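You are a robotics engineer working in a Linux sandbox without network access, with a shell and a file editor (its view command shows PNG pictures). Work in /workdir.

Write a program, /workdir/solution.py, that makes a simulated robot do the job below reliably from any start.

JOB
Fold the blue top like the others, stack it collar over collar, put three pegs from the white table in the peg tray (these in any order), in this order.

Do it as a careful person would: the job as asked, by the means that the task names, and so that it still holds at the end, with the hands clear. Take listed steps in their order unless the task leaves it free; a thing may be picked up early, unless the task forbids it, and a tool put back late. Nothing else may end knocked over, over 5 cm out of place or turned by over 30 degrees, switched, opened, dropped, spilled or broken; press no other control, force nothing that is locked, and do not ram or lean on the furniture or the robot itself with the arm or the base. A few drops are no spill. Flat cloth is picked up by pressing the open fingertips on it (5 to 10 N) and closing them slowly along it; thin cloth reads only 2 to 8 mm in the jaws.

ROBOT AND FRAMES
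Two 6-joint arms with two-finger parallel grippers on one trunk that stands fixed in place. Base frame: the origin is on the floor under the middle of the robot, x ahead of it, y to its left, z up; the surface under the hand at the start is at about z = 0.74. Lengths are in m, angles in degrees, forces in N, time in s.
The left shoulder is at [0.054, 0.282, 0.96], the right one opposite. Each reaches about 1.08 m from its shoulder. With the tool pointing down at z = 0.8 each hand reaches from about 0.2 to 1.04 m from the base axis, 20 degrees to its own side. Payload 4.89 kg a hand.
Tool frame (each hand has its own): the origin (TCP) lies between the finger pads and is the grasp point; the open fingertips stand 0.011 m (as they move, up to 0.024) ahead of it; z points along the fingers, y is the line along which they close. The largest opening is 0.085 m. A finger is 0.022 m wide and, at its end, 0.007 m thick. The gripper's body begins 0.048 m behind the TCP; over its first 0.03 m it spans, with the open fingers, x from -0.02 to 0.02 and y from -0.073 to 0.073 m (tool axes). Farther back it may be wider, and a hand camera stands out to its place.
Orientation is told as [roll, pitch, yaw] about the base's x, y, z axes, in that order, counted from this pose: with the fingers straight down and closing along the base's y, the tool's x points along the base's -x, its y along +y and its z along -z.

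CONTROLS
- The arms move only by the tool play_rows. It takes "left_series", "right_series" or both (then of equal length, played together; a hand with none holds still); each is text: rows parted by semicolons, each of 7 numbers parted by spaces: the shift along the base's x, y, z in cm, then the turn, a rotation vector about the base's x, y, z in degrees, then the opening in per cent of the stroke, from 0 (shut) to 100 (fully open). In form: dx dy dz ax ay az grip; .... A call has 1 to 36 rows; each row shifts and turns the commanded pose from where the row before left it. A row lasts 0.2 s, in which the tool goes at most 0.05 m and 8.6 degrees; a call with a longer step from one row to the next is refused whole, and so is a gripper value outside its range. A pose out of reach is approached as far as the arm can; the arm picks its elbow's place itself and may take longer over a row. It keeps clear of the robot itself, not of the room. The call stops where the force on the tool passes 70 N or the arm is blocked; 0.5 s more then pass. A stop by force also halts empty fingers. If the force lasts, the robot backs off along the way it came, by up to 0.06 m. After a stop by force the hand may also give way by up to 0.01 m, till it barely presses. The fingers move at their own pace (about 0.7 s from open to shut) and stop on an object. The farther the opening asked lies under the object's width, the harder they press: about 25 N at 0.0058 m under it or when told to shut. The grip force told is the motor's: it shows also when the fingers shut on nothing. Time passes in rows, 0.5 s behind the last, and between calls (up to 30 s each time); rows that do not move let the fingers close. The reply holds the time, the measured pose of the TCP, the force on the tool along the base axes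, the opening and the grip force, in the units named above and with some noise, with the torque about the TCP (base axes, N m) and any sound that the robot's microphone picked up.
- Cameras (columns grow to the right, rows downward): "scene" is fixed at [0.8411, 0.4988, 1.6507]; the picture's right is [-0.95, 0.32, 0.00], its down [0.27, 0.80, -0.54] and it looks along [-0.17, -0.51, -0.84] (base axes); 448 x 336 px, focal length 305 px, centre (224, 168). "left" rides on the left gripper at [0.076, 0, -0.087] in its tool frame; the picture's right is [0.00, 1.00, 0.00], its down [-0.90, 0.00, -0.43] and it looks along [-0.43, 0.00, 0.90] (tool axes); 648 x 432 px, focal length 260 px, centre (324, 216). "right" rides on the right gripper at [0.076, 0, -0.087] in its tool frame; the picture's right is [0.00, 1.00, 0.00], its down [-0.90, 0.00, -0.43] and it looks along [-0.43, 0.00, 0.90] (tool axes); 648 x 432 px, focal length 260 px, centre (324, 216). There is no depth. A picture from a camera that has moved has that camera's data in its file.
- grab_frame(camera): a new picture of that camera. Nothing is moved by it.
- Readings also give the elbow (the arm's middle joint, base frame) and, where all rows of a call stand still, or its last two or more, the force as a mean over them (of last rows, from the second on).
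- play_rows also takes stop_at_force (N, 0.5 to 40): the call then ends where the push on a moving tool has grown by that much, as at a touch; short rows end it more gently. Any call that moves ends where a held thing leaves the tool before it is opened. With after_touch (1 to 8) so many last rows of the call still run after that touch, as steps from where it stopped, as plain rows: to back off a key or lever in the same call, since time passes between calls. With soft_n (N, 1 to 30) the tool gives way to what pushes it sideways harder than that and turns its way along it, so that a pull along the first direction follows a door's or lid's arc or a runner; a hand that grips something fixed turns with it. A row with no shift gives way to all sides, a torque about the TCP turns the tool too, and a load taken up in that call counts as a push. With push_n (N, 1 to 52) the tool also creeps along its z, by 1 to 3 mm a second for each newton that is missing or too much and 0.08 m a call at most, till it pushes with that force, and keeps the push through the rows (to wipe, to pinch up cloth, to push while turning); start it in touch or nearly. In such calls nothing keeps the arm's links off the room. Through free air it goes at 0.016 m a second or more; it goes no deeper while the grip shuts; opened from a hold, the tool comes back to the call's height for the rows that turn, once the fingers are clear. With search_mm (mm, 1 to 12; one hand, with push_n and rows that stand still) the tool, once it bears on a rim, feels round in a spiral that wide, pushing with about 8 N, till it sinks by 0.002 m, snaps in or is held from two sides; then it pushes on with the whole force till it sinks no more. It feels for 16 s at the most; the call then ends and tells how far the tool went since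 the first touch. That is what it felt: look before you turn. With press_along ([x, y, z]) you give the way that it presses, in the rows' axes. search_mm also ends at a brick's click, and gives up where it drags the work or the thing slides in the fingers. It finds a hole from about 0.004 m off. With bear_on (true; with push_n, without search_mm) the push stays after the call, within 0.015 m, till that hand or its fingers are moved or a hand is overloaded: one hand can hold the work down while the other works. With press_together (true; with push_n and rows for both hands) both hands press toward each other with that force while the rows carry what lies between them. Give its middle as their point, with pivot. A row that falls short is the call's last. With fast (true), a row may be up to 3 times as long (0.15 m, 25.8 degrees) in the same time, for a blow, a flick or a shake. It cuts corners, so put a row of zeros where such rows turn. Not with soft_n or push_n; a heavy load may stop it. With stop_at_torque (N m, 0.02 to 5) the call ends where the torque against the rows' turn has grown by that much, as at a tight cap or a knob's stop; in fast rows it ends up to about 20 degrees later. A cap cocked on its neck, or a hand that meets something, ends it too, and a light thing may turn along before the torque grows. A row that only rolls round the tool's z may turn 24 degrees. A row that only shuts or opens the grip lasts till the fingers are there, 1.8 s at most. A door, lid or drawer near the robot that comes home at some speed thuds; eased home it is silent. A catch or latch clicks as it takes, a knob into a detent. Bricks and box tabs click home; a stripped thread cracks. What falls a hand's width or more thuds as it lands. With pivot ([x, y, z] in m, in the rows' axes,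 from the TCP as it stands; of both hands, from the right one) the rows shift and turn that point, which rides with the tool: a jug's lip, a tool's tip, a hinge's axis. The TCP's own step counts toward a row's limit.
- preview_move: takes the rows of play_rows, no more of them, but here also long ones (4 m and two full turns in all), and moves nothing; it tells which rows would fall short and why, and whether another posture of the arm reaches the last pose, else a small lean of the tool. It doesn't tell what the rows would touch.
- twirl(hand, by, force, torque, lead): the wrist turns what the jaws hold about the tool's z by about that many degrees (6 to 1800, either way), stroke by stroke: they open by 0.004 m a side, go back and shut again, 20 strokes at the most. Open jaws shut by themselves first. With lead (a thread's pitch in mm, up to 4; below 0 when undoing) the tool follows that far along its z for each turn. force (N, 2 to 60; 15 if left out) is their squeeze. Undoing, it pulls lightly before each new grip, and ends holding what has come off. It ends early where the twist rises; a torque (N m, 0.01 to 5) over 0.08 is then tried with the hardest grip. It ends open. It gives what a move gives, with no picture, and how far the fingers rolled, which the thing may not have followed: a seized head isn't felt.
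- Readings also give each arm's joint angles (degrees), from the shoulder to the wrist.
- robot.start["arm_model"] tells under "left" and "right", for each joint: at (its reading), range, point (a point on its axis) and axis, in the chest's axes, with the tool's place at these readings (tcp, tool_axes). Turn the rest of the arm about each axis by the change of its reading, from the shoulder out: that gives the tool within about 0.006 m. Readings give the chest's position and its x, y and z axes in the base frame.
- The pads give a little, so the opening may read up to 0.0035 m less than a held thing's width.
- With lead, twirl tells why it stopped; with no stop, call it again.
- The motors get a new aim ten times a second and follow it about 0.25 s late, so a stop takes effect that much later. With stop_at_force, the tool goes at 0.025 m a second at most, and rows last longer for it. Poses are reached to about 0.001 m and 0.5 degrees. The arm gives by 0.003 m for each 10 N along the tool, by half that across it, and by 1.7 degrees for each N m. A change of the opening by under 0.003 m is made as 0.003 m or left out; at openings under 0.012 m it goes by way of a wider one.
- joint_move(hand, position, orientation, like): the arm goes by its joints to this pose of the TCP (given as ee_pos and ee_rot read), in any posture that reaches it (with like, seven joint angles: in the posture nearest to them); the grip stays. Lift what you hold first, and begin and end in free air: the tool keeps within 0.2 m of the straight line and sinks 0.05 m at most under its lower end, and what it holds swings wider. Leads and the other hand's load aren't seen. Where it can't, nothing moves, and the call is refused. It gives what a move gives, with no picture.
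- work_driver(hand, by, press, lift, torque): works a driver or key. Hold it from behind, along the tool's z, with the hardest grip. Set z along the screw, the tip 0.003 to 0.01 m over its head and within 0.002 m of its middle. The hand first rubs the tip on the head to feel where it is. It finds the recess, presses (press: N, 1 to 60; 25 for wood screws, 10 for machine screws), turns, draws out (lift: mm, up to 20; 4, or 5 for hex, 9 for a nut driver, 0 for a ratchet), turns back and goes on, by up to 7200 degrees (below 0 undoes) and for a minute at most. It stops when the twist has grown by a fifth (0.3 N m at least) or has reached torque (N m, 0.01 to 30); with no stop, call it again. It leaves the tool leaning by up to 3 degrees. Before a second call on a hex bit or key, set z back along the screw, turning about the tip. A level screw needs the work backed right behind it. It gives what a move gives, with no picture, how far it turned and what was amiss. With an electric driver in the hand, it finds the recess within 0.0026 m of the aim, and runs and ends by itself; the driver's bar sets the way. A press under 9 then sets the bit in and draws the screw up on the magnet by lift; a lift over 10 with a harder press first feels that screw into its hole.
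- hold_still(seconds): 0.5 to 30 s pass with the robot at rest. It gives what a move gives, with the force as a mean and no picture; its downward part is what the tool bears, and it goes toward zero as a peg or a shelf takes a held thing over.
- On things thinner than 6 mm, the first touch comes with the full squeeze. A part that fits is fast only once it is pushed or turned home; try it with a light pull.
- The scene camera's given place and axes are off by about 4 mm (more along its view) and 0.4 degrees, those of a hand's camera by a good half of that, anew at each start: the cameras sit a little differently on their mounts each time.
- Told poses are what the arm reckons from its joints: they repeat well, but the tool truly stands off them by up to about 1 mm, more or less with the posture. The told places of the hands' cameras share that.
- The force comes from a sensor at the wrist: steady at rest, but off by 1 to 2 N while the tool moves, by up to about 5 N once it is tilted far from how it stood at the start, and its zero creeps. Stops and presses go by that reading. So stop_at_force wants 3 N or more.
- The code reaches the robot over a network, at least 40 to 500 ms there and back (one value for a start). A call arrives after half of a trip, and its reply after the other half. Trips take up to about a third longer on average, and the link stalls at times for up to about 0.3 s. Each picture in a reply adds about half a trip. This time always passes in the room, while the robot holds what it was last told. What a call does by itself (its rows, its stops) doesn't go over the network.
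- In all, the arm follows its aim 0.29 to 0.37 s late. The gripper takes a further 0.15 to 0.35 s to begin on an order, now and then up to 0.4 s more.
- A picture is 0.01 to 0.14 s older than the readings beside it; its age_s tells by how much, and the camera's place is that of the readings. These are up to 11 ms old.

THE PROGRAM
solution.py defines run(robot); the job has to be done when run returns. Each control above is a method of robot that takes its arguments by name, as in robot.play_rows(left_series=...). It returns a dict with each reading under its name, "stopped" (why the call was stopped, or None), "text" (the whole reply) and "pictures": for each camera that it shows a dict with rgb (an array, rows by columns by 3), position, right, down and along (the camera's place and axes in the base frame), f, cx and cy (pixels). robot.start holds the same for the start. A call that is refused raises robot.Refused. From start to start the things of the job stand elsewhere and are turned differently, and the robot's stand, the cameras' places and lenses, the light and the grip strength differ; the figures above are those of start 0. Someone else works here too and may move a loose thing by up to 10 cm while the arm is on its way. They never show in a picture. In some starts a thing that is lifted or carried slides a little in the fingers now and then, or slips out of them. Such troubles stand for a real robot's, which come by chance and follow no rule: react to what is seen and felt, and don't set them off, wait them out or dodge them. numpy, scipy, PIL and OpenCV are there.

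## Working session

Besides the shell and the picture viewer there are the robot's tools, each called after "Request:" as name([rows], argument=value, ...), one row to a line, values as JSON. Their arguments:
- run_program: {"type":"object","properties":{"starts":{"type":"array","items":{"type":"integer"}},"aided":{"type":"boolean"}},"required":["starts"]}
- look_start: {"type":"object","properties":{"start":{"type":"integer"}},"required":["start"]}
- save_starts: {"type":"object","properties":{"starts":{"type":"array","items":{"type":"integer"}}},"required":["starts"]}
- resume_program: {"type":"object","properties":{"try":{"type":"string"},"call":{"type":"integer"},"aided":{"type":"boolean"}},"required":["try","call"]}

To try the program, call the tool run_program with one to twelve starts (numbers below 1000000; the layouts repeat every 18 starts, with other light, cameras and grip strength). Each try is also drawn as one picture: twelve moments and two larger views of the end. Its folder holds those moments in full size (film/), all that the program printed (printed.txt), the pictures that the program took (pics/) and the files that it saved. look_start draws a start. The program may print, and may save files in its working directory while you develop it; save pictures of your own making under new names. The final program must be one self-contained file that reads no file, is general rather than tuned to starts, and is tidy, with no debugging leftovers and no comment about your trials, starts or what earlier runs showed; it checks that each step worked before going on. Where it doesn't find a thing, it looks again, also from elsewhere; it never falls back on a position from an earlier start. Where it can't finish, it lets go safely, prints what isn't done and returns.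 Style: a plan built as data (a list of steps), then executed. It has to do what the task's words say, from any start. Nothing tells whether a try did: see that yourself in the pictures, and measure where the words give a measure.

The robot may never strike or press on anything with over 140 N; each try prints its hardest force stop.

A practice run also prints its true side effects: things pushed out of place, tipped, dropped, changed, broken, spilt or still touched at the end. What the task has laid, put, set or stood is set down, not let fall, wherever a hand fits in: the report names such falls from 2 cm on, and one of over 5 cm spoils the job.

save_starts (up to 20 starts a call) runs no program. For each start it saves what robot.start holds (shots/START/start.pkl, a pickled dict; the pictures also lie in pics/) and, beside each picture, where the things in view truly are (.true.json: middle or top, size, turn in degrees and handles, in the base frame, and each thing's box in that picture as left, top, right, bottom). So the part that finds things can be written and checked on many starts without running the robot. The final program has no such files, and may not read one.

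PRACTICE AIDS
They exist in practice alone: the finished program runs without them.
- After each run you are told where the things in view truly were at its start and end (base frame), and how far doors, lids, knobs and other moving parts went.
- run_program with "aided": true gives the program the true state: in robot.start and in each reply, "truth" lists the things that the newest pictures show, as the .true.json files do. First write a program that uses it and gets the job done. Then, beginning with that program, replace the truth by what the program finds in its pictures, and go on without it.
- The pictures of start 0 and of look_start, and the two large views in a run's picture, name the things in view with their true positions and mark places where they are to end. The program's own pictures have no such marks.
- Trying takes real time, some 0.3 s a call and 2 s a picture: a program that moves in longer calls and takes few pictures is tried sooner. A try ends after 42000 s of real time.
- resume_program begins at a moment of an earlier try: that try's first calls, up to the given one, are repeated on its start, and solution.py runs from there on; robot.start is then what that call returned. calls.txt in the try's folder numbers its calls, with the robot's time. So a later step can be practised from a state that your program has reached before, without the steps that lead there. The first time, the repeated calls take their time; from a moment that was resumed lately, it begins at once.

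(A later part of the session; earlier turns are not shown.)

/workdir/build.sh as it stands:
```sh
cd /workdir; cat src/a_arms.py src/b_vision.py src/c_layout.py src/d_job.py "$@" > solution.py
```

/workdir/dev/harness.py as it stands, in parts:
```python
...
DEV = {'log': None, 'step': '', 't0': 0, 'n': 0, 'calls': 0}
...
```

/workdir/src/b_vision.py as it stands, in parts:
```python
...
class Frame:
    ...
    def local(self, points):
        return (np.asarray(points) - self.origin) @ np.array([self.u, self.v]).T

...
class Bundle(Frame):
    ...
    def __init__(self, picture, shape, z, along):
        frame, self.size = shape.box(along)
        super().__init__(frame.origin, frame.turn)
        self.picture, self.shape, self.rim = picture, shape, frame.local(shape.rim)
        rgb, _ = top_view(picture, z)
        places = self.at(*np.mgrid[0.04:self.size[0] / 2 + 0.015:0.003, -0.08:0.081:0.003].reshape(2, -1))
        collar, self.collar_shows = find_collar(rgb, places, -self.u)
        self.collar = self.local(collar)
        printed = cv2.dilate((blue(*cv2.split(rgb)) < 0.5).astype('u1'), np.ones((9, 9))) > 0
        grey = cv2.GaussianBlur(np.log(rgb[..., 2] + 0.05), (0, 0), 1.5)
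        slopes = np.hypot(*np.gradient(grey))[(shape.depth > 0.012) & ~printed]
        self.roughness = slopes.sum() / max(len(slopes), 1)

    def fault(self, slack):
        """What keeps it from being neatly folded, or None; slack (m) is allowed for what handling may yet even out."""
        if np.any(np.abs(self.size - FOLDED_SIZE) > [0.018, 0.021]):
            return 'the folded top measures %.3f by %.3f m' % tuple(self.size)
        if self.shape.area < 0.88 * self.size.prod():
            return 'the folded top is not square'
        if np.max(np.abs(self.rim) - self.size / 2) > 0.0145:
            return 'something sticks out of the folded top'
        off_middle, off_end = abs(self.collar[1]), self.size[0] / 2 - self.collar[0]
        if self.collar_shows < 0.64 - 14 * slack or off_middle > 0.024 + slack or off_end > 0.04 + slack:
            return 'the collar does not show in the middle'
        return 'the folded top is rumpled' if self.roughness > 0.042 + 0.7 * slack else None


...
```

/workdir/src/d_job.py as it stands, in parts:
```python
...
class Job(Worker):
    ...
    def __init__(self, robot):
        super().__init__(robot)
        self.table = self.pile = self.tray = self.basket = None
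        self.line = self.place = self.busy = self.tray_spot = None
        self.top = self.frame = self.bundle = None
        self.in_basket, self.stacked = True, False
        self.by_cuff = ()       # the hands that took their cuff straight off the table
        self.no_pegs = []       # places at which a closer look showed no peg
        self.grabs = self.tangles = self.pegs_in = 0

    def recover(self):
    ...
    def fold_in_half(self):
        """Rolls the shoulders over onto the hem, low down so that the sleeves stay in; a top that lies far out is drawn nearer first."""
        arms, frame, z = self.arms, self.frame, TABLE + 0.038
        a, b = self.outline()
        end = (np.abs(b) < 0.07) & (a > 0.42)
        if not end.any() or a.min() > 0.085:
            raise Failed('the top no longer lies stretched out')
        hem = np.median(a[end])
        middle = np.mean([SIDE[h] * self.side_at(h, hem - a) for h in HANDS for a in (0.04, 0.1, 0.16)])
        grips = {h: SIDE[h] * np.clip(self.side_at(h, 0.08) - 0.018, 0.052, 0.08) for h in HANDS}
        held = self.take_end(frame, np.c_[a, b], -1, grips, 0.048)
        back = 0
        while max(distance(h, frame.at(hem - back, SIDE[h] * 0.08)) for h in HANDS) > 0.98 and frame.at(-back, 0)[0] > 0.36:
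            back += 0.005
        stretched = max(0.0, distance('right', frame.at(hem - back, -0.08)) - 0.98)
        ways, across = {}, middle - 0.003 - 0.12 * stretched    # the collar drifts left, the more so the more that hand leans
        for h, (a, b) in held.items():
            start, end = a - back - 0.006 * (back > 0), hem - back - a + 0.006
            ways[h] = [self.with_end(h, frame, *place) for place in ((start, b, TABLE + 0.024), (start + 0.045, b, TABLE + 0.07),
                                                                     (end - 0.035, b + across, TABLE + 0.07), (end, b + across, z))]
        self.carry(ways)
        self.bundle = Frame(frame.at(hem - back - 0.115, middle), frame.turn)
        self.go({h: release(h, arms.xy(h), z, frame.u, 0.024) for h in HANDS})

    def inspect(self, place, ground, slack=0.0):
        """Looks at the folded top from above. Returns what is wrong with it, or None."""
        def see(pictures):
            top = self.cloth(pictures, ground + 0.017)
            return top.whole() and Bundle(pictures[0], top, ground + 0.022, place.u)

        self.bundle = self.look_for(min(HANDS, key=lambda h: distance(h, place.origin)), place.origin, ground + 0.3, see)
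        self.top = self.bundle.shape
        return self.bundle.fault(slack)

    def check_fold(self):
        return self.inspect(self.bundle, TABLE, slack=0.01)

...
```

```bash
cd /workdir; python3 - <<'E'
p='src/b_vision.py'; s=open(p).read()
s=s.replace('''        self.collar = self.local(collar)
''','''        self.collar = self.local(collar)
        self.off_end = self.size[0] / 2 - self.collar[0]
''')
s=s.replace('''        off_middle, off_end = abs(self.collar[1]), self.size[0] / 2 - self.collar[0]
        if self.collar_shows < 0.64 - 14 * slack or off_middle > 0.024 + slack or off_end > 0.04 + slack:
''','''        if self.collar_shows < 0.64 - 14 * slack or abs(self.collar[1]) > 0.024 + slack or self.off_end > 0.04 + slack:
''')
open(p,'w').write(s)
p='src/d_job.py'; s=open(p).read()
s=s.replace('''        self.grabs = self.tangles = self.pegs_in = 0
''','''        self.overshoot = 0.006  # of the shoulders past the hem; more once the collar has been seen to fall short
        self.grabs = self.tangles = self.pegs_in = 0
''')
s=s.replace("hem - back - a + 0.006\n","hem - back - a + self.overshoot\n")
s=s.replace('''        self.top = self.bundle.shape
        return self.bundle.fault(slack)
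''','''        self.top = self.bundle.shape
        if self.bundle.collar_shows > 0.7 and self.bundle.off_end > 0.04:
            self.overshoot = 0.024
        return self.bundle.fault(slack)
''')
open(p,'w').write(s)
E
sh build.sh; diff runs/023_start400/solution.py solution.py; python3 dev/pg2.py
sh build.sh dev/harness.py dev/fake.py; (timeout 240 python3 dev/m2.py 4 > /tmp/m4.txt 2>&1 & timeout 240 python3 dev/m2.py 16 > /tmp/m16.txt 2>&1; wait); tail -5 /tmp/m4.txt /tmp/m16.txt | cut -c1-250; sh build.sh; python3 -m pyflakes solution.py; grep -c "DEV\|truth" solution.py
```

```text
470a471
>         self.off_end = self.size[0] / 2 - self.collar[0]
484,485c485
<         off_middle, off_end = abs(self.collar[1]), self.size[0] / 2 - self.collar[0]
<         if self.collar_shows < 0.64 - 14 * slack or off_middle > 0.024 + slack or off_end > 0.04 + slack:
---
>         if self.collar_shows < 0.64 - 14 * slack or abs(self.collar[1]) > 0.024 + slack or self.off_end > 0.04 + slack:
500c500
<     """The table's near edge (x) and left end (y): the straight edges that enclose the given points."""
---
>     """The table's near edge (x) and left end (y): the straight edges that enclose the given points, the black robot left out."""
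510c510
<             rgb, seen = np.moveaxis(rgb, axis, 0)[:, band], np.moveaxis(seen, axis, 0)[:, band]
---
>             rgb, seen = np.moveaxis(rgb, axis, 0)[:, band], np.moveaxis(seen & (rgb.max(-1) > 0.25), axis, 0)[:, band]
516c516,517
<         score = np.sqrt(strength) + np.sqrt(np.interp(places + TABLE_SIZE[axis], places, strength))
---
>         strength = 0.2 * np.sqrt(strength) + ndimage.maximum_filter1d(np.sqrt(strength), 7)
>         score = strength + np.interp(places + TABLE_SIZE[axis], places, strength)
928a930
>         self.overshoot = 0.006  # of the shoulders past the hem; more once the collar has been seen to fall short
1003c1005,1006
<         if not pegs:
---
>         near = [p for p in pegs if np.linalg.norm(p.origin - peg.origin) < 0.14]
>         if not near:
1006c1009
<         peg = min(pegs, key=lambda p: np.linalg.norm(p.origin - peg.origin) + 0.1 * (self.finger_room(p, pegs) < 0.002))
---
>         peg = min(near, key=lambda p: np.linalg.norm(p.origin - peg.origin) + 0.1 * (self.finger_room(p, pegs) < 0.002))
1445c1448
<             start, end = a - back - 0.006 * (back > 0), hem - back - a + 0.006
---
>             start, end = a - back - 0.006 * (back > 0), hem - back - a + self.overshoot
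1459a1463,1464
>         if self.bundle.collar_shows > 0.7 and self.bundle.off_end > 0.04:
>             self.overshoot = 0.024
0.2980000078678131 1.1399999856948853
[0.64603524 0.03124907] -0.2577096278051756 [ 0.50453521 -0.19464294]
(12, 13) [([0.362, -0.05], 31, 0.74), ([0.475, 0.238], 57, 0.74), ([0.497, 0.336], -8, 0.74)]
(16,) [([0.332, 0.546], -22, 0.74), ([0.357, -0.044], 26, 0.74)]
(31, 32) [([0.442, 0.039], 25, 0.74), ([0.475, 0.238], 56, 0.74), ([0.497, 0.336], -8, 0.74)]
(35,) [([0.338, 0.54], -23, 0.74), ([0.437, 0.044], 22, 0.74), ([0.478, 0.341], 8, 0.74)]
(50, 51) [([0.365, -0.042], 21, 0.74), ([0.476, 0.238], 58, 0.74), ([0.496, 0.335], -10, 0.74)]
(154, 155) [([0.476, 0.239], 58, 0.74)]
(157,) []
(161, 162) [([0.475, 0.239], 56, 0.74)]
(164,) [([0.473, 0.177], -49, 0.74)]
(675, 1200, 3)
0
tail: option used in invalid context -- 5
python3.13: No module named pyflakes
```

```bash
cd /workdir; for f in /tmp/m4.txt /tmp/m16.txt; do echo == $f; tail -n 6 $f | cut -c1-250; done; python3 -c "import solution; print('imports')"; grep -n "open(\|import " solution.py
```

```text
== /tmp/m4.txt
4 t 323 pics 46
   LAYOUT 4 [] edge [0.3, 1.14] pile ([0.647, 0.028], -0.9) tray ([0.503, -0.197], -33.7) place ([0.37, 0.428], -10.0) line ([0.35, 0.356], 0.0) spot None
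== /tmp/m16.txt
16 t 331 pics 47
   LAYOUT 16 [] edge [0.4, 0.9] pile ([0.744, -0.254], 7.0) tray ([0.782, -0.466], 14.1) place ([0.41, 0.106], 0.0) line ([0.43, 0.084], 0.0) spot None
imports
7:import math
8:from dataclasses import dataclass
10:import cv2
11:import numpy as np
12:from scipy import ndimage
13:from scipy.optimize import minimize
14:from scipy.spatial.transform import Rotation
629:def hem_lies_open(top):
640:    if hem_lies_open(top) and (ends[0] - ends[1])[1] > 0.38:
1287:        return None if self.top.area > 0.112 and hem_lies_open(self.top) else 'the hem does not lie open'
```

Request:
run_program(starts=[399,402,403,404,405,406,412,413,414,418])

```text
start 399: the program ran to its end; ended at 378 s after 141 calls; force stops 0; side effects: none; picture: runs/024_start399/film.png
truly, at the start (base frame, m): blue pyjama top middle [0.483, 0.48, 0.771], its own corners (two of the hem, then the upper outer ends) [[0.413, 0.386, 0.746], [0.523, 0.462, 0.746], [0.492, 0.471, 0.75], [0.387, 0.455, 0.745]], the middle of its top edge [0.509, 0.543, 0.748], 21% lying open; peg middle [0.358, 0.174, 0.748], turned 46.0 degrees; pot top [0.333, -0.322, 0.744], turned 81.0 degrees; peg middle [0.501, 0.058, 0.748], turned -64.0 degrees; peg middle [0.328, -0.486, 0.748], turned 47.0 degrees; folded pyjama top middle [0.569, -0.218, 0.771], turned -77.0 degrees; wash basket middle [0.483, 0.479, 0.767], turned -10.0 degrees; folded pyjama top middle [0.572, -0.219, 0.75], turned -80.0 degrees; peg tray middle [0.333, -0.322, 0.76], turned 81.0 degrees
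truly, at the end (base frame, m): blue pyjama top middle [0.564, -0.214, 0.795], its own corners (two of the hem, then the upper outer ends) [[0.68, -0.172, 0.79], [0.687, -0.207, 0.798], [0.553, -0.24, 0.794], [0.538, -0.194, 0.791]], the middle of its top edge [0.671, -0.196, 0.797], 26% lying open; peg middle [0.339, -0.288, 0.752], turned 84.0 degrees; pot top [0.333, -0.321, 0.744], turned 81.0 degrees; peg middle [0.329, -0.317, 0.752], turned -100.0 degrees; peg middle [0.329, -0.348, 0.752], turned 82.0 degrees; folded pyjama top middle [0.569, -0.218, 0.771], turned -77.0 degrees; folded pyjama top middle [0.572, -0.219, 0.75], turned -80.0 degrees; peg tray middle [0.333, -0.321, 0.76], turned 81.0 degrees; wash basket middle [0.483, 0.48, 0.767], turned -10.0 degrees

start 402: the program ran to its end; ended at 355 s after 142 calls; force stops 0; side effects: none; picture: runs/024_start402/film.png
truly, at the start (base frame, m): blue pyjama top middle [0.552, 0.636, 0.771], its own corners (two of the hem, then the upper outer ends) [[0.5, 0.531, 0.746], [0.594, 0.626, 0.746], [0.562, 0.629, 0.75], [0.462, 0.593, 0.745]], the middle of its top edge [0.565, 0.703, 0.748], 21% lying open; peg middle [0.449, 0.308, 0.748], turned 75.0 degrees; pot top [0.37, -0.282, 0.744], turned 114.0 degrees; peg middle [0.303, 0.14, 0.748], turned 165.0 degrees; peg middle [0.32, 0.259, 0.748], turned 38.0 degrees; folded pyjama top middle [0.495, 0.033, 0.771], turned -86.0 degrees; folded pyjama top middle [0.495, 0.027, 0.75], turned -89.0 degrees; wash basket middle [0.552, 0.635, 0.767], turned 1.0 degrees
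truly, at the end (base frame, m): blue pyjama top middle [0.472, 0.036, 0.796], its own corners (two of the hem, then the upper outer ends) [[0.591, 0.062, 0.797], [0.578, 0.044, 0.801], [0.454, 0.01, 0.796], [0.443, 0.049, 0.787]], the middle of its top edge [0.582, 0.057, 0.803], 26% lying open; peg middle [0.383, -0.306, 0.752], turned 114.0 degrees; pot top [0.37, -0.282, 0.744], turned 114.0 degrees; peg middle [0.359, -0.256, 0.752], turned 115.0 degrees; peg middle [0.369, -0.282, 0.752], turned 113.0 degrees; peg tray middle [0.37, -0.282, 0.76], turned 114.0 degrees; folded pyjama top middle [0.495, 0.033, 0.771], turned -86.0 degrees; folded pyjama top middle [0.495, 0.027, 0.75], turned -89.0 degrees

start 403: the program ran to its end; ended at 675 s after 218 calls; force stops 0; side effects: none; picture: runs/024_start403/film.png
truly, at the start (base frame, m): blue pyjama top middle [0.502, 0.694, 0.771], its own corners (two of the hem, then the upper outer ends) [[0.426, 0.605, 0.746], [0.541, 0.673, 0.746], [0.511, 0.684, 0.75], [0.405, 0.674, 0.745]], the middle of its top edge [0.531, 0.755, 0.748], 21% lying open; peg middle [0.527, 0.183, 0.748], turned 17.0 degrees; pot top [0.35, -0.341, 0.744], turned -165.0 degrees; peg middle [0.272, 0.159, 0.748], turned 85.0 degrees; peg middle [0.394, 0.252, 0.748], turned -29.0 degrees; folded pyjama top middle [0.516, -0.089, 0.771], turned -98.0 degrees; folded pyjama top middle [0.513, -0.104, 0.75], turned -101.0 degrees; wash basket middle [0.502, 0.693, 0.767], turned -14.0 degrees
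truly, at the end (base frame, m): blue pyjama top middle [0.513, -0.086, 0.795], its own corners (two of the hem, then the upper outer ends) [[0.642, -0.088, 0.789], [0.635, -0.12, 0.798], [0.494, -0.107, 0.786], [0.491, -0.046, 0.786]], the middle of its top edge [0.606, -0.129, 0.803], 28% lying open; peg middle [0.32, -0.347, 0.752], turned 14.0 degrees; pot top [0.35, -0.341, 0.744], turned -165.0 degrees; peg middle [0.377, -0.329, 0.752], turned -166.0 degrees; peg middle [0.35, -0.343, 0.752], turned 14.0 degrees; peg tray middle [0.35, -0.341, 0.76], turned -165.0 degrees; folded pyjama top middle [0.516, -0.089, 0.771], turned -98.0 degrees; folded pyjama top middle [0.513, -0.104, 0.75], turned -101.0 degrees
Beginning the top anew: the collar does not show in the middle.

start 404: the program ran to its end; ended at 489 s after 190 calls; force stops 0; side effects: none; picture: runs/024_start404/film.png
truly, at the start (base frame, m): blue pyjama top middle [0.563, 0.582, 0.771], its own corners (two of the hem, then the upper outer ends) [[0.472, 0.51, 0.746], [0.597, 0.555, 0.746], [0.57, 0.571, 0.75], [0.464, 0.582, 0.745]], the middle of its top edge [0.604, 0.637, 0.748], 21% lying open; peg middle [0.406, -0.255, 0.748], turned -73.0 degrees; pot top [0.401, -0.422, 0.744], turned 173.0 degrees; peg middle [0.41, -0.035, 0.748], turned 9.0 degrees; peg middle [0.595, 0.148, 0.748], turned 114.0 degrees; folded pyjama top middle [0.616, -0.138, 0.771], turned -89.0 degrees; folded pyjama top middle [0.614, -0.146, 0.75], turned -91.0 degrees; wash basket middle [0.563, 0.581, 0.767], turned -25.0 degrees
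truly, at the end (base frame, m): blue pyjama top middle [0.564, -0.114, 0.796], its own corners (two of the hem, then the upper outer ends) [[0.682, -0.093, 0.792], [0.687, -0.142, 0.791], [0.534, -0.128, 0.787], [0.539, -0.063, 0.79]], the middle of its top edge [0.671, -0.132, 0.8], 26% lying open; peg middle [0.428, -0.419, 0.752], turned 172.0 degrees; pot top [0.402, -0.422, 0.744], turned 173.0 degrees; peg middle [0.372, -0.414, 0.752], turned -10.0 degrees; peg middle [0.397, -0.417, 0.752], turned 175.0 degrees; peg tray middle [0.402, -0.422, 0.76], turned 173.0 degrees; folded pyjama top middle [0.58, -0.117, 0.771], turned -92.0 degrees; folded pyjama top middle [0.611, -0.176, 0.75], turned -93.0 degrees
Beginning the top anew: the top does not lie flat.
Beginning the top anew: the left hand does not hold its sleeve.

start 405: the program ran to its end; ended at 432 s after 164 calls; force stops 0; side effects: none; picture: runs/024_start405/film.png
truly, at the start (base frame, m): blue pyjama top middle [0.712, 0.567, 0.771], its own corners (two of the hem, then the upper outer ends) [[0.661, 0.462, 0.746], [0.754, 0.557, 0.746], [0.722, 0.56, 0.75], [0.623, 0.524, 0.745]], the middle of its top edge [0.725, 0.634, 0.748], 21% lying open; peg middle [0.705, 0.059, 0.748], turned 73.0 degrees; pot top [0.609, -0.334, 0.744], turned -36.0 degrees; peg middle [0.564, 0.212, 0.748], turned 22.0 degrees; peg middle [0.457, 0.118, 0.748], turned -88.0 degrees; folded pyjama top middle [0.57, -0.097, 0.771], turned -95.0 degrees; folded pyjama top middle [0.567, -0.109, 0.75], turned -97.0 degrees; wash basket middle [0.712, 0.566, 0.767], turned 1.0 degrees
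truly, at the end (base frame, m): blue pyjama top middle [0.555, -0.096, 0.795], its own corners (two of the hem, then the upper outer ends) [[0.67, -0.096, 0.797], [0.67, -0.132, 0.801], [0.55, -0.128, 0.786], [0.531, -0.068, 0.787]], the middle of its top edge [0.667, -0.099, 0.804], 26% lying open; peg middle [0.633, -0.353, 0.752], turned -34.0 degrees; pot top [0.609, -0.334, 0.744], turned -36.0 degrees; peg middle [0.609, -0.335, 0.752], turned 145.0 degrees; peg middle [0.585, -0.316, 0.752], turned 146.0 degrees; peg tray middle [0.609, -0.334, 0.76], turned -36.0 degrees; folded pyjama top middle [0.57, -0.097, 0.771], turned -95.0 degrees; folded pyjama top middle [0.567, -0.109, 0.75], turned -97.0 degrees

start 406: the program ran to its end; ended at 401 s after 142 calls; force stops 0; side effects: none; picture: runs/024_start406/film.png
truly, at the start (base frame, m): blue pyjama top middle [0.546, 0.681, 0.771], its own corners (two of the hem, then the upper outer ends) [[0.54, 0.564, 0.746], [0.588, 0.688, 0.746], [0.558, 0.678, 0.75], [0.481, 0.606, 0.745]], the middle of its top edge [0.531, 0.747, 0.748], 21% lying open; peg middle [0.464, -0.298, 0.748], turned -100.0 degrees; pot top [0.333, -0.184, 0.744], turned -94.0 degrees; peg middle [0.302, 0.211, 0.748], turned 176.0 degrees; peg middle [0.339, 0.018, 0.748], turned -69.0 degrees; wash basket middle [0.546, 0.68, 0.767], turned 24.0 degrees; folded pyjama top middle [0.588, 0.047, 0.771], turned -107.0 degrees; folded pyjama top middle [0.584, 0.039, 0.75], turned -110.0 degrees; peg tray middle [0.333, -0.184, 0.76], turned -94.0 degrees
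truly, at the end (base frame, m): blue pyjama top middle [0.576, 0.047, 0.796], its own corners (two of the hem, then the upper outer ends) [[0.693, 0.025, 0.802], [0.675, 0.009, 0.813], [0.568, 0.059, 0.8], [0.546, 0.058, 0.786]], the middle of its top edge [0.672, 0.008, 0.819], 25% lying open; peg middle [0.331, -0.154, 0.752], turned 89.0 degrees; pot top [0.333, -0.184, 0.744], turned -94.0 degrees; peg middle [0.331, -0.215, 0.752], turned -91.0 degrees; peg middle [0.33, -0.184, 0.752], turned -93.0 degrees; peg tray middle [0.333, -0.184, 0.76], turned -94.0 degrees; folded pyjama top middle [0.588, 0.047, 0.771], turned -107.0 degrees
Beginning the top anew: the hem does not lie open.

start 412: the program ran to its end; ended at 555 s after 202 calls; force stops 0; side effects: none; picture: runs/024_start412/film.png
truly, at the start (base frame, m): blue pyjama top middle [0.612, 0.435, 0.771], its own corners (two of the hem, then the upper outer ends) [[0.577, 0.324, 0.746], [0.655, 0.432, 0.746], [0.623, 0.43, 0.75], [0.53, 0.379, 0.745]], the middle of its top edge [0.615, 0.503, 0.748], 21% lying open; peg middle [0.618, -0.074, 0.748], turned -71.0 degrees; pot top [0.782, -0.466, 0.744], turned 14.0 degrees; peg middle [0.482, -0.07, 0.748], turned -141.0 degrees; peg middle [0.501, -0.29, 0.748], turned -12.0 degrees; folded pyjama top middle [0.744, -0.254, 0.771], turned -83.0 degrees; folded pyjama top middle [0.747, -0.258, 0.75], turned -85.0 degrees; wash basket middle [0.612, 0.435, 0.767], turned 9.0 degrees
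truly, at the end (base frame, m): blue pyjama top middle [0.72, -0.26, 0.795], its own corners (two of the hem, then the upper outer ends) [[0.829, -0.235, 0.796], [0.84, -0.283, 0.79], [0.708, -0.32, 0.79], [0.68, -0.226, 0.787]], the middle of its top edge [0.826, -0.24, 0.805], 27% lying open; peg middle [0.745, -0.478, 0.752], turned -162.0 degrees; pot top [0.78, -0.467, 0.744], turned 14.0 degrees; peg middle [0.805, -0.465, 0.752], turned -168.0 degrees; peg middle [0.774, -0.471, 0.752], turned -166.0 degrees; wash basket middle [0.611, 0.436, 0.767], turned 10.0 degrees; folded pyjama top middle [0.745, -0.254, 0.771], turned -84.0 degrees; folded pyjama top middle [0.747, -0.258, 0.75], turned -86.0 degrees
Beginning the top anew: the collar does not show in the middle.

start 413: the program ran to its end; ended at 395 s after 163 calls; force stops 0; side effects: none; picture: runs/024_start413/film.png
truly, at the start (base frame, m): blue pyjama top middle [0.833, 0.54, 0.771], its own corners (two of the hem, then the upper outer ends) [[0.794, 0.43, 0.746], [0.876, 0.535, 0.746], [0.844, 0.534, 0.75], [0.749, 0.487, 0.745]], the middle of its top edge [0.838, 0.608, 0.748], 21% lying open; peg middle [0.728, 0.061, 0.748], turned -14.0 degrees; pot top [0.74, -0.513, 0.744], turned -165.0 degrees; peg middle [0.652, -0.237, 0.748], turned 137.0 degrees; peg middle [0.732, -0.098, 0.748], turned 104.0 degrees; folded pyjama top middle [0.95, -0.195, 0.771], turned -100.0 degrees; peg tray middle [0.74, -0.513, 0.76], turned -165.0 degrees
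truly, at the end (base frame, m): blue pyjama top middle [0.939, -0.181, 0.796], its own corners (two of the hem, then the upper outer ends) [[1.049, -0.191, 0.804], [1.037, -0.236, 0.796], [0.913, -0.158, 0.799], [0.911, -0.146, 0.786]], the middle of its top edge [1.037, -0.211, 0.804], 25% lying open; peg middle [0.709, -0.519, 0.752], turned 12.0 degrees; pot top [0.74, -0.513, 0.744], turned -165.0 degrees; peg middle [0.768, -0.503, 0.752], turned -166.0 degrees; peg middle [0.739, -0.511, 0.752], turned 15.0 degrees

start 414: the program ran to its end; ended at 470 s after 185 calls; force stops 0; side effects: none; picture: runs/024_start414/film.png
truly, at the start (base frame, m): blue pyjama top middle [0.898, 0.334, 0.771], its own corners (two of the hem, then the upper outer ends) [[0.822, 0.246, 0.746], [0.936, 0.314, 0.746], [0.906, 0.325, 0.75], [0.801, 0.316, 0.745]], the middle of its top edge [0.928, 0.396, 0.748], 22% lying open; peg middle [0.658, -0.399, 0.748], turned -128.0 degrees; pot top [0.789, -0.216, 0.744], turned 38.0 degrees; peg middle [0.926, -0.133, 0.748], turned -178.0 degrees; peg middle [0.768, -0.041, 0.748], turned -19.0 degrees; peg tray middle [0.789, -0.216, 0.76], turned 38.0 degrees
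truly, at the end (base frame, m): blue pyjama top middle [0.869, -0.495, 0.797], its own corners (two of the hem, then the upper outer ends) [[0.968, -0.494, 0.803], [0.97, -0.515, 0.797], [0.845, -0.496, 0.786], [0.852, -0.46, 0.795]], the middle of its top edge [0.976, -0.514, 0.798], 26% lying open; peg middle [0.808, -0.202, 0.752], turned -143.0 degrees; pot top [0.784, -0.221, 0.744], turned 38.0 degrees; peg middle [0.762, -0.241, 0.752], turned 35.0 degrees; peg middle [0.786, -0.223, 0.752], turned -143.0 degrees

start 418: the program ran to its end; ended at 804 s after 245 calls; force stops 0; side effects: none; picture: runs/024_start418/film.png
truly, at the start (base frame, m): blue pyjama top middle [0.589, 0.789, 0.771], its own corners (two of the hem, then the upper outer ends) [[0.556, 0.677, 0.746], [0.633, 0.787, 0.746], [0.601, 0.784, 0.75], [0.508, 0.732, 0.745]], the middle of its top edge [0.591, 0.858, 0.748], 21% lying open; peg middle [0.363, -0.054, 0.748], turned -60.0 degrees; pot top [0.503, -0.197, 0.744], turned -33.0 degrees; peg middle [0.494, 0.336, 0.748], turned -97.0 degrees; peg middle [0.475, 0.239, 0.748], turned 147.0 degrees; folded pyjama top middle [0.647, 0.028, 0.771], turned -91.0 degrees; folded pyjama top middle [0.644, 0.019, 0.75], turned -94.0 degrees; peg tray middle [0.503, -0.197, 0.76], turned -33.0 degrees
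truly, at the end (base frame, m): blue pyjama top middle [0.644, 0.031, 0.798], its own corners (two of the hem, then the upper outer ends) [[0.764, 0.054, 0.794], [0.775, 0.005, 0.805], [0.598, 0.01, 0.786], [0.615, 0.064, 0.792]], the middle of its top edge [0.748, 0.012, 0.816], 24% lying open; peg middle [0.477, -0.181, 0.752], turned 150.0 degrees; pot top [0.503, -0.197, 0.744], turned -33.0 degrees; peg middle [0.527, -0.213, 0.752], turned -30.0 degrees; peg middle [0.501, -0.198, 0.752], turned -34.0 degrees; peg tray middle [0.503, -0.197, 0.76], turned -33.0 degrees
Beginning the top anew: the second sleeve does not show.
Beginning the top anew: the hem does not lie open.
Beginning the top anew: the left hand does not hold its sleeve.
Beginning the top anew: the second sleeve does not show.
Beginning the top anew: the left hand does not hold its sleeve.
```

```bash
cd /workdir; cmp solution.py runs/024_start399/solution.py && echo "solution.py is the one that ran"; timeout 300 python3 dev/fin.py 024 all last; grep -H "Not done" runs/024_*/printed.txt
```

```text
solution.py is the one that ran
399 L3 #122 0.226 x 0.197 r0.019 c0.97 -0.002 e 0.011/-0.013 stick 0.007 fill 0.97 turn -1 
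402 L6 #122 0.220 x 0.212 r0.015 c0.90 0.019 e 0.017/-0.010 stick 0.008 fill 0.95 turn -3 
403 L7 #210 0.227 x 0.207 r0.029 c0.91 -0.023 e 0.021/-0.016 stick 0.010 fill 0.95 turn -6 
404 L8 #166 0.227 x 0.202 r0.025 c0.90 -0.011 e 0.008/-0.011 stick 0.007 fill 0.97 turn -1 
405 L9 #142 0.222 x 0.203 r0.027 c0.89 0.010 e 0.013/-0.006 stick 0.005 fill 0.97 turn -2 
406 L10 #122 0.218 x 0.208 r0.016 c0.95 -0.002 e 0.014/-0.006 stick 0.008 fill 0.96 turn 1 
412 L16 #191 0.230 x 0.210 r0.019 c0.97 0.007 e 0.015/-0.011 stick 0.004 fill 0.96 turn 0 
413 L17 #136 0.220 x 0.205 r0.019 c0.90 -0.005 e 0.023/-0.018 stick 0.010 fill 0.94 turn -5 
414 L0 #157 0.217 x 0.214 r0.026 c0.96 -0.008 e 0.018/-0.014 stick 0.007 fill 0.94 turn -2 
418 L4 #242 0.221 x 0.197 r0.026 c0.88 -0.005 e 0.019/-0.009 stick 0.011 fill 0.94 turn -5 
```

View /tmp/a.png

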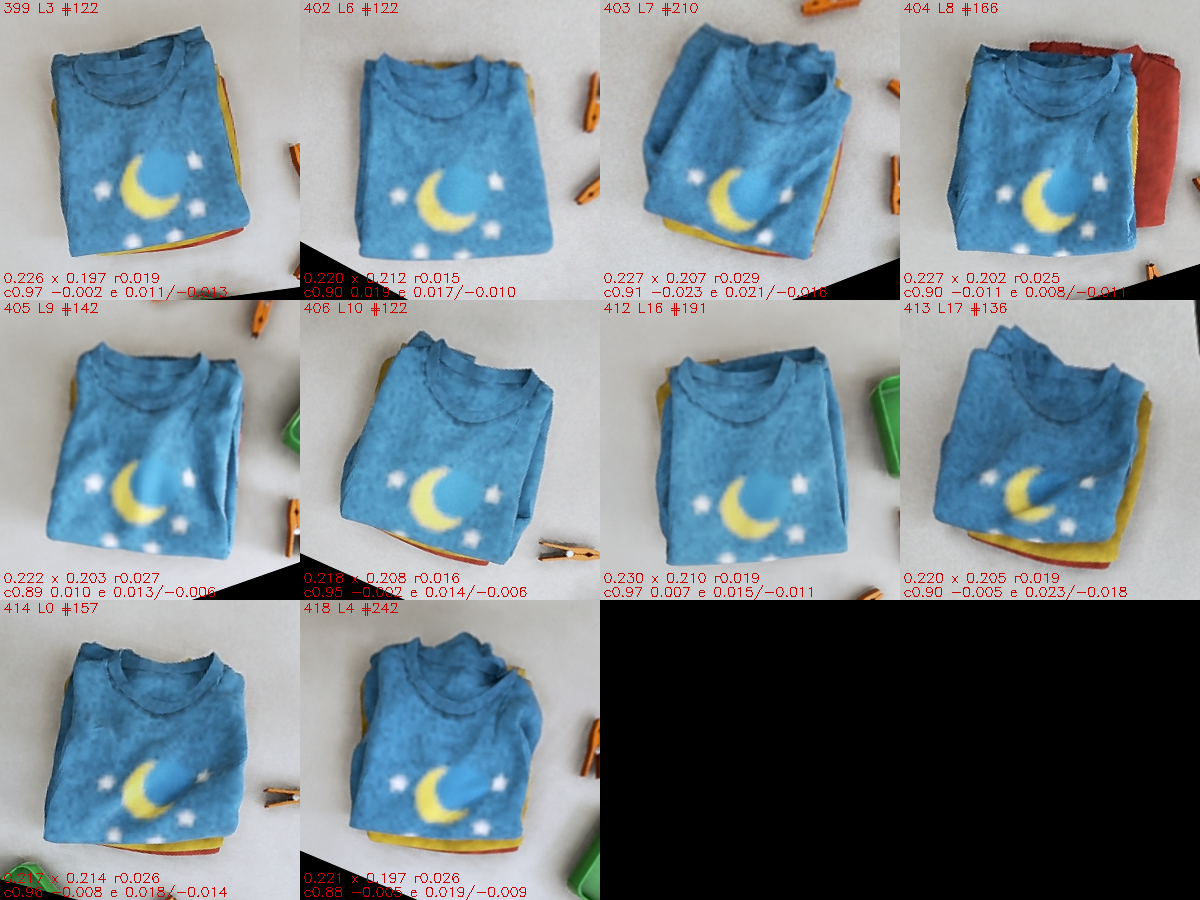

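View /workdir/runs/024_start404/film.png

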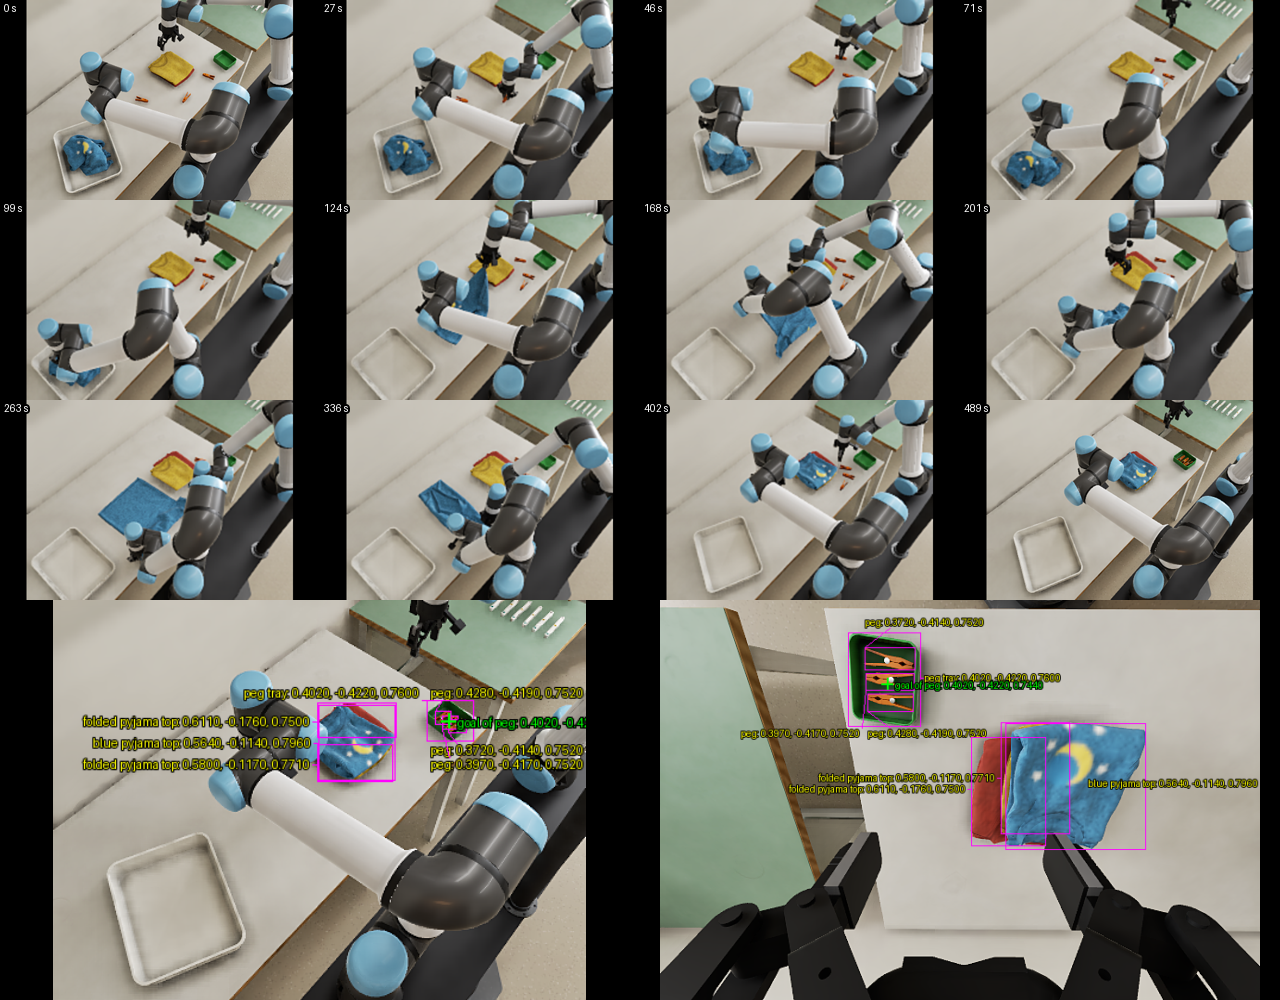

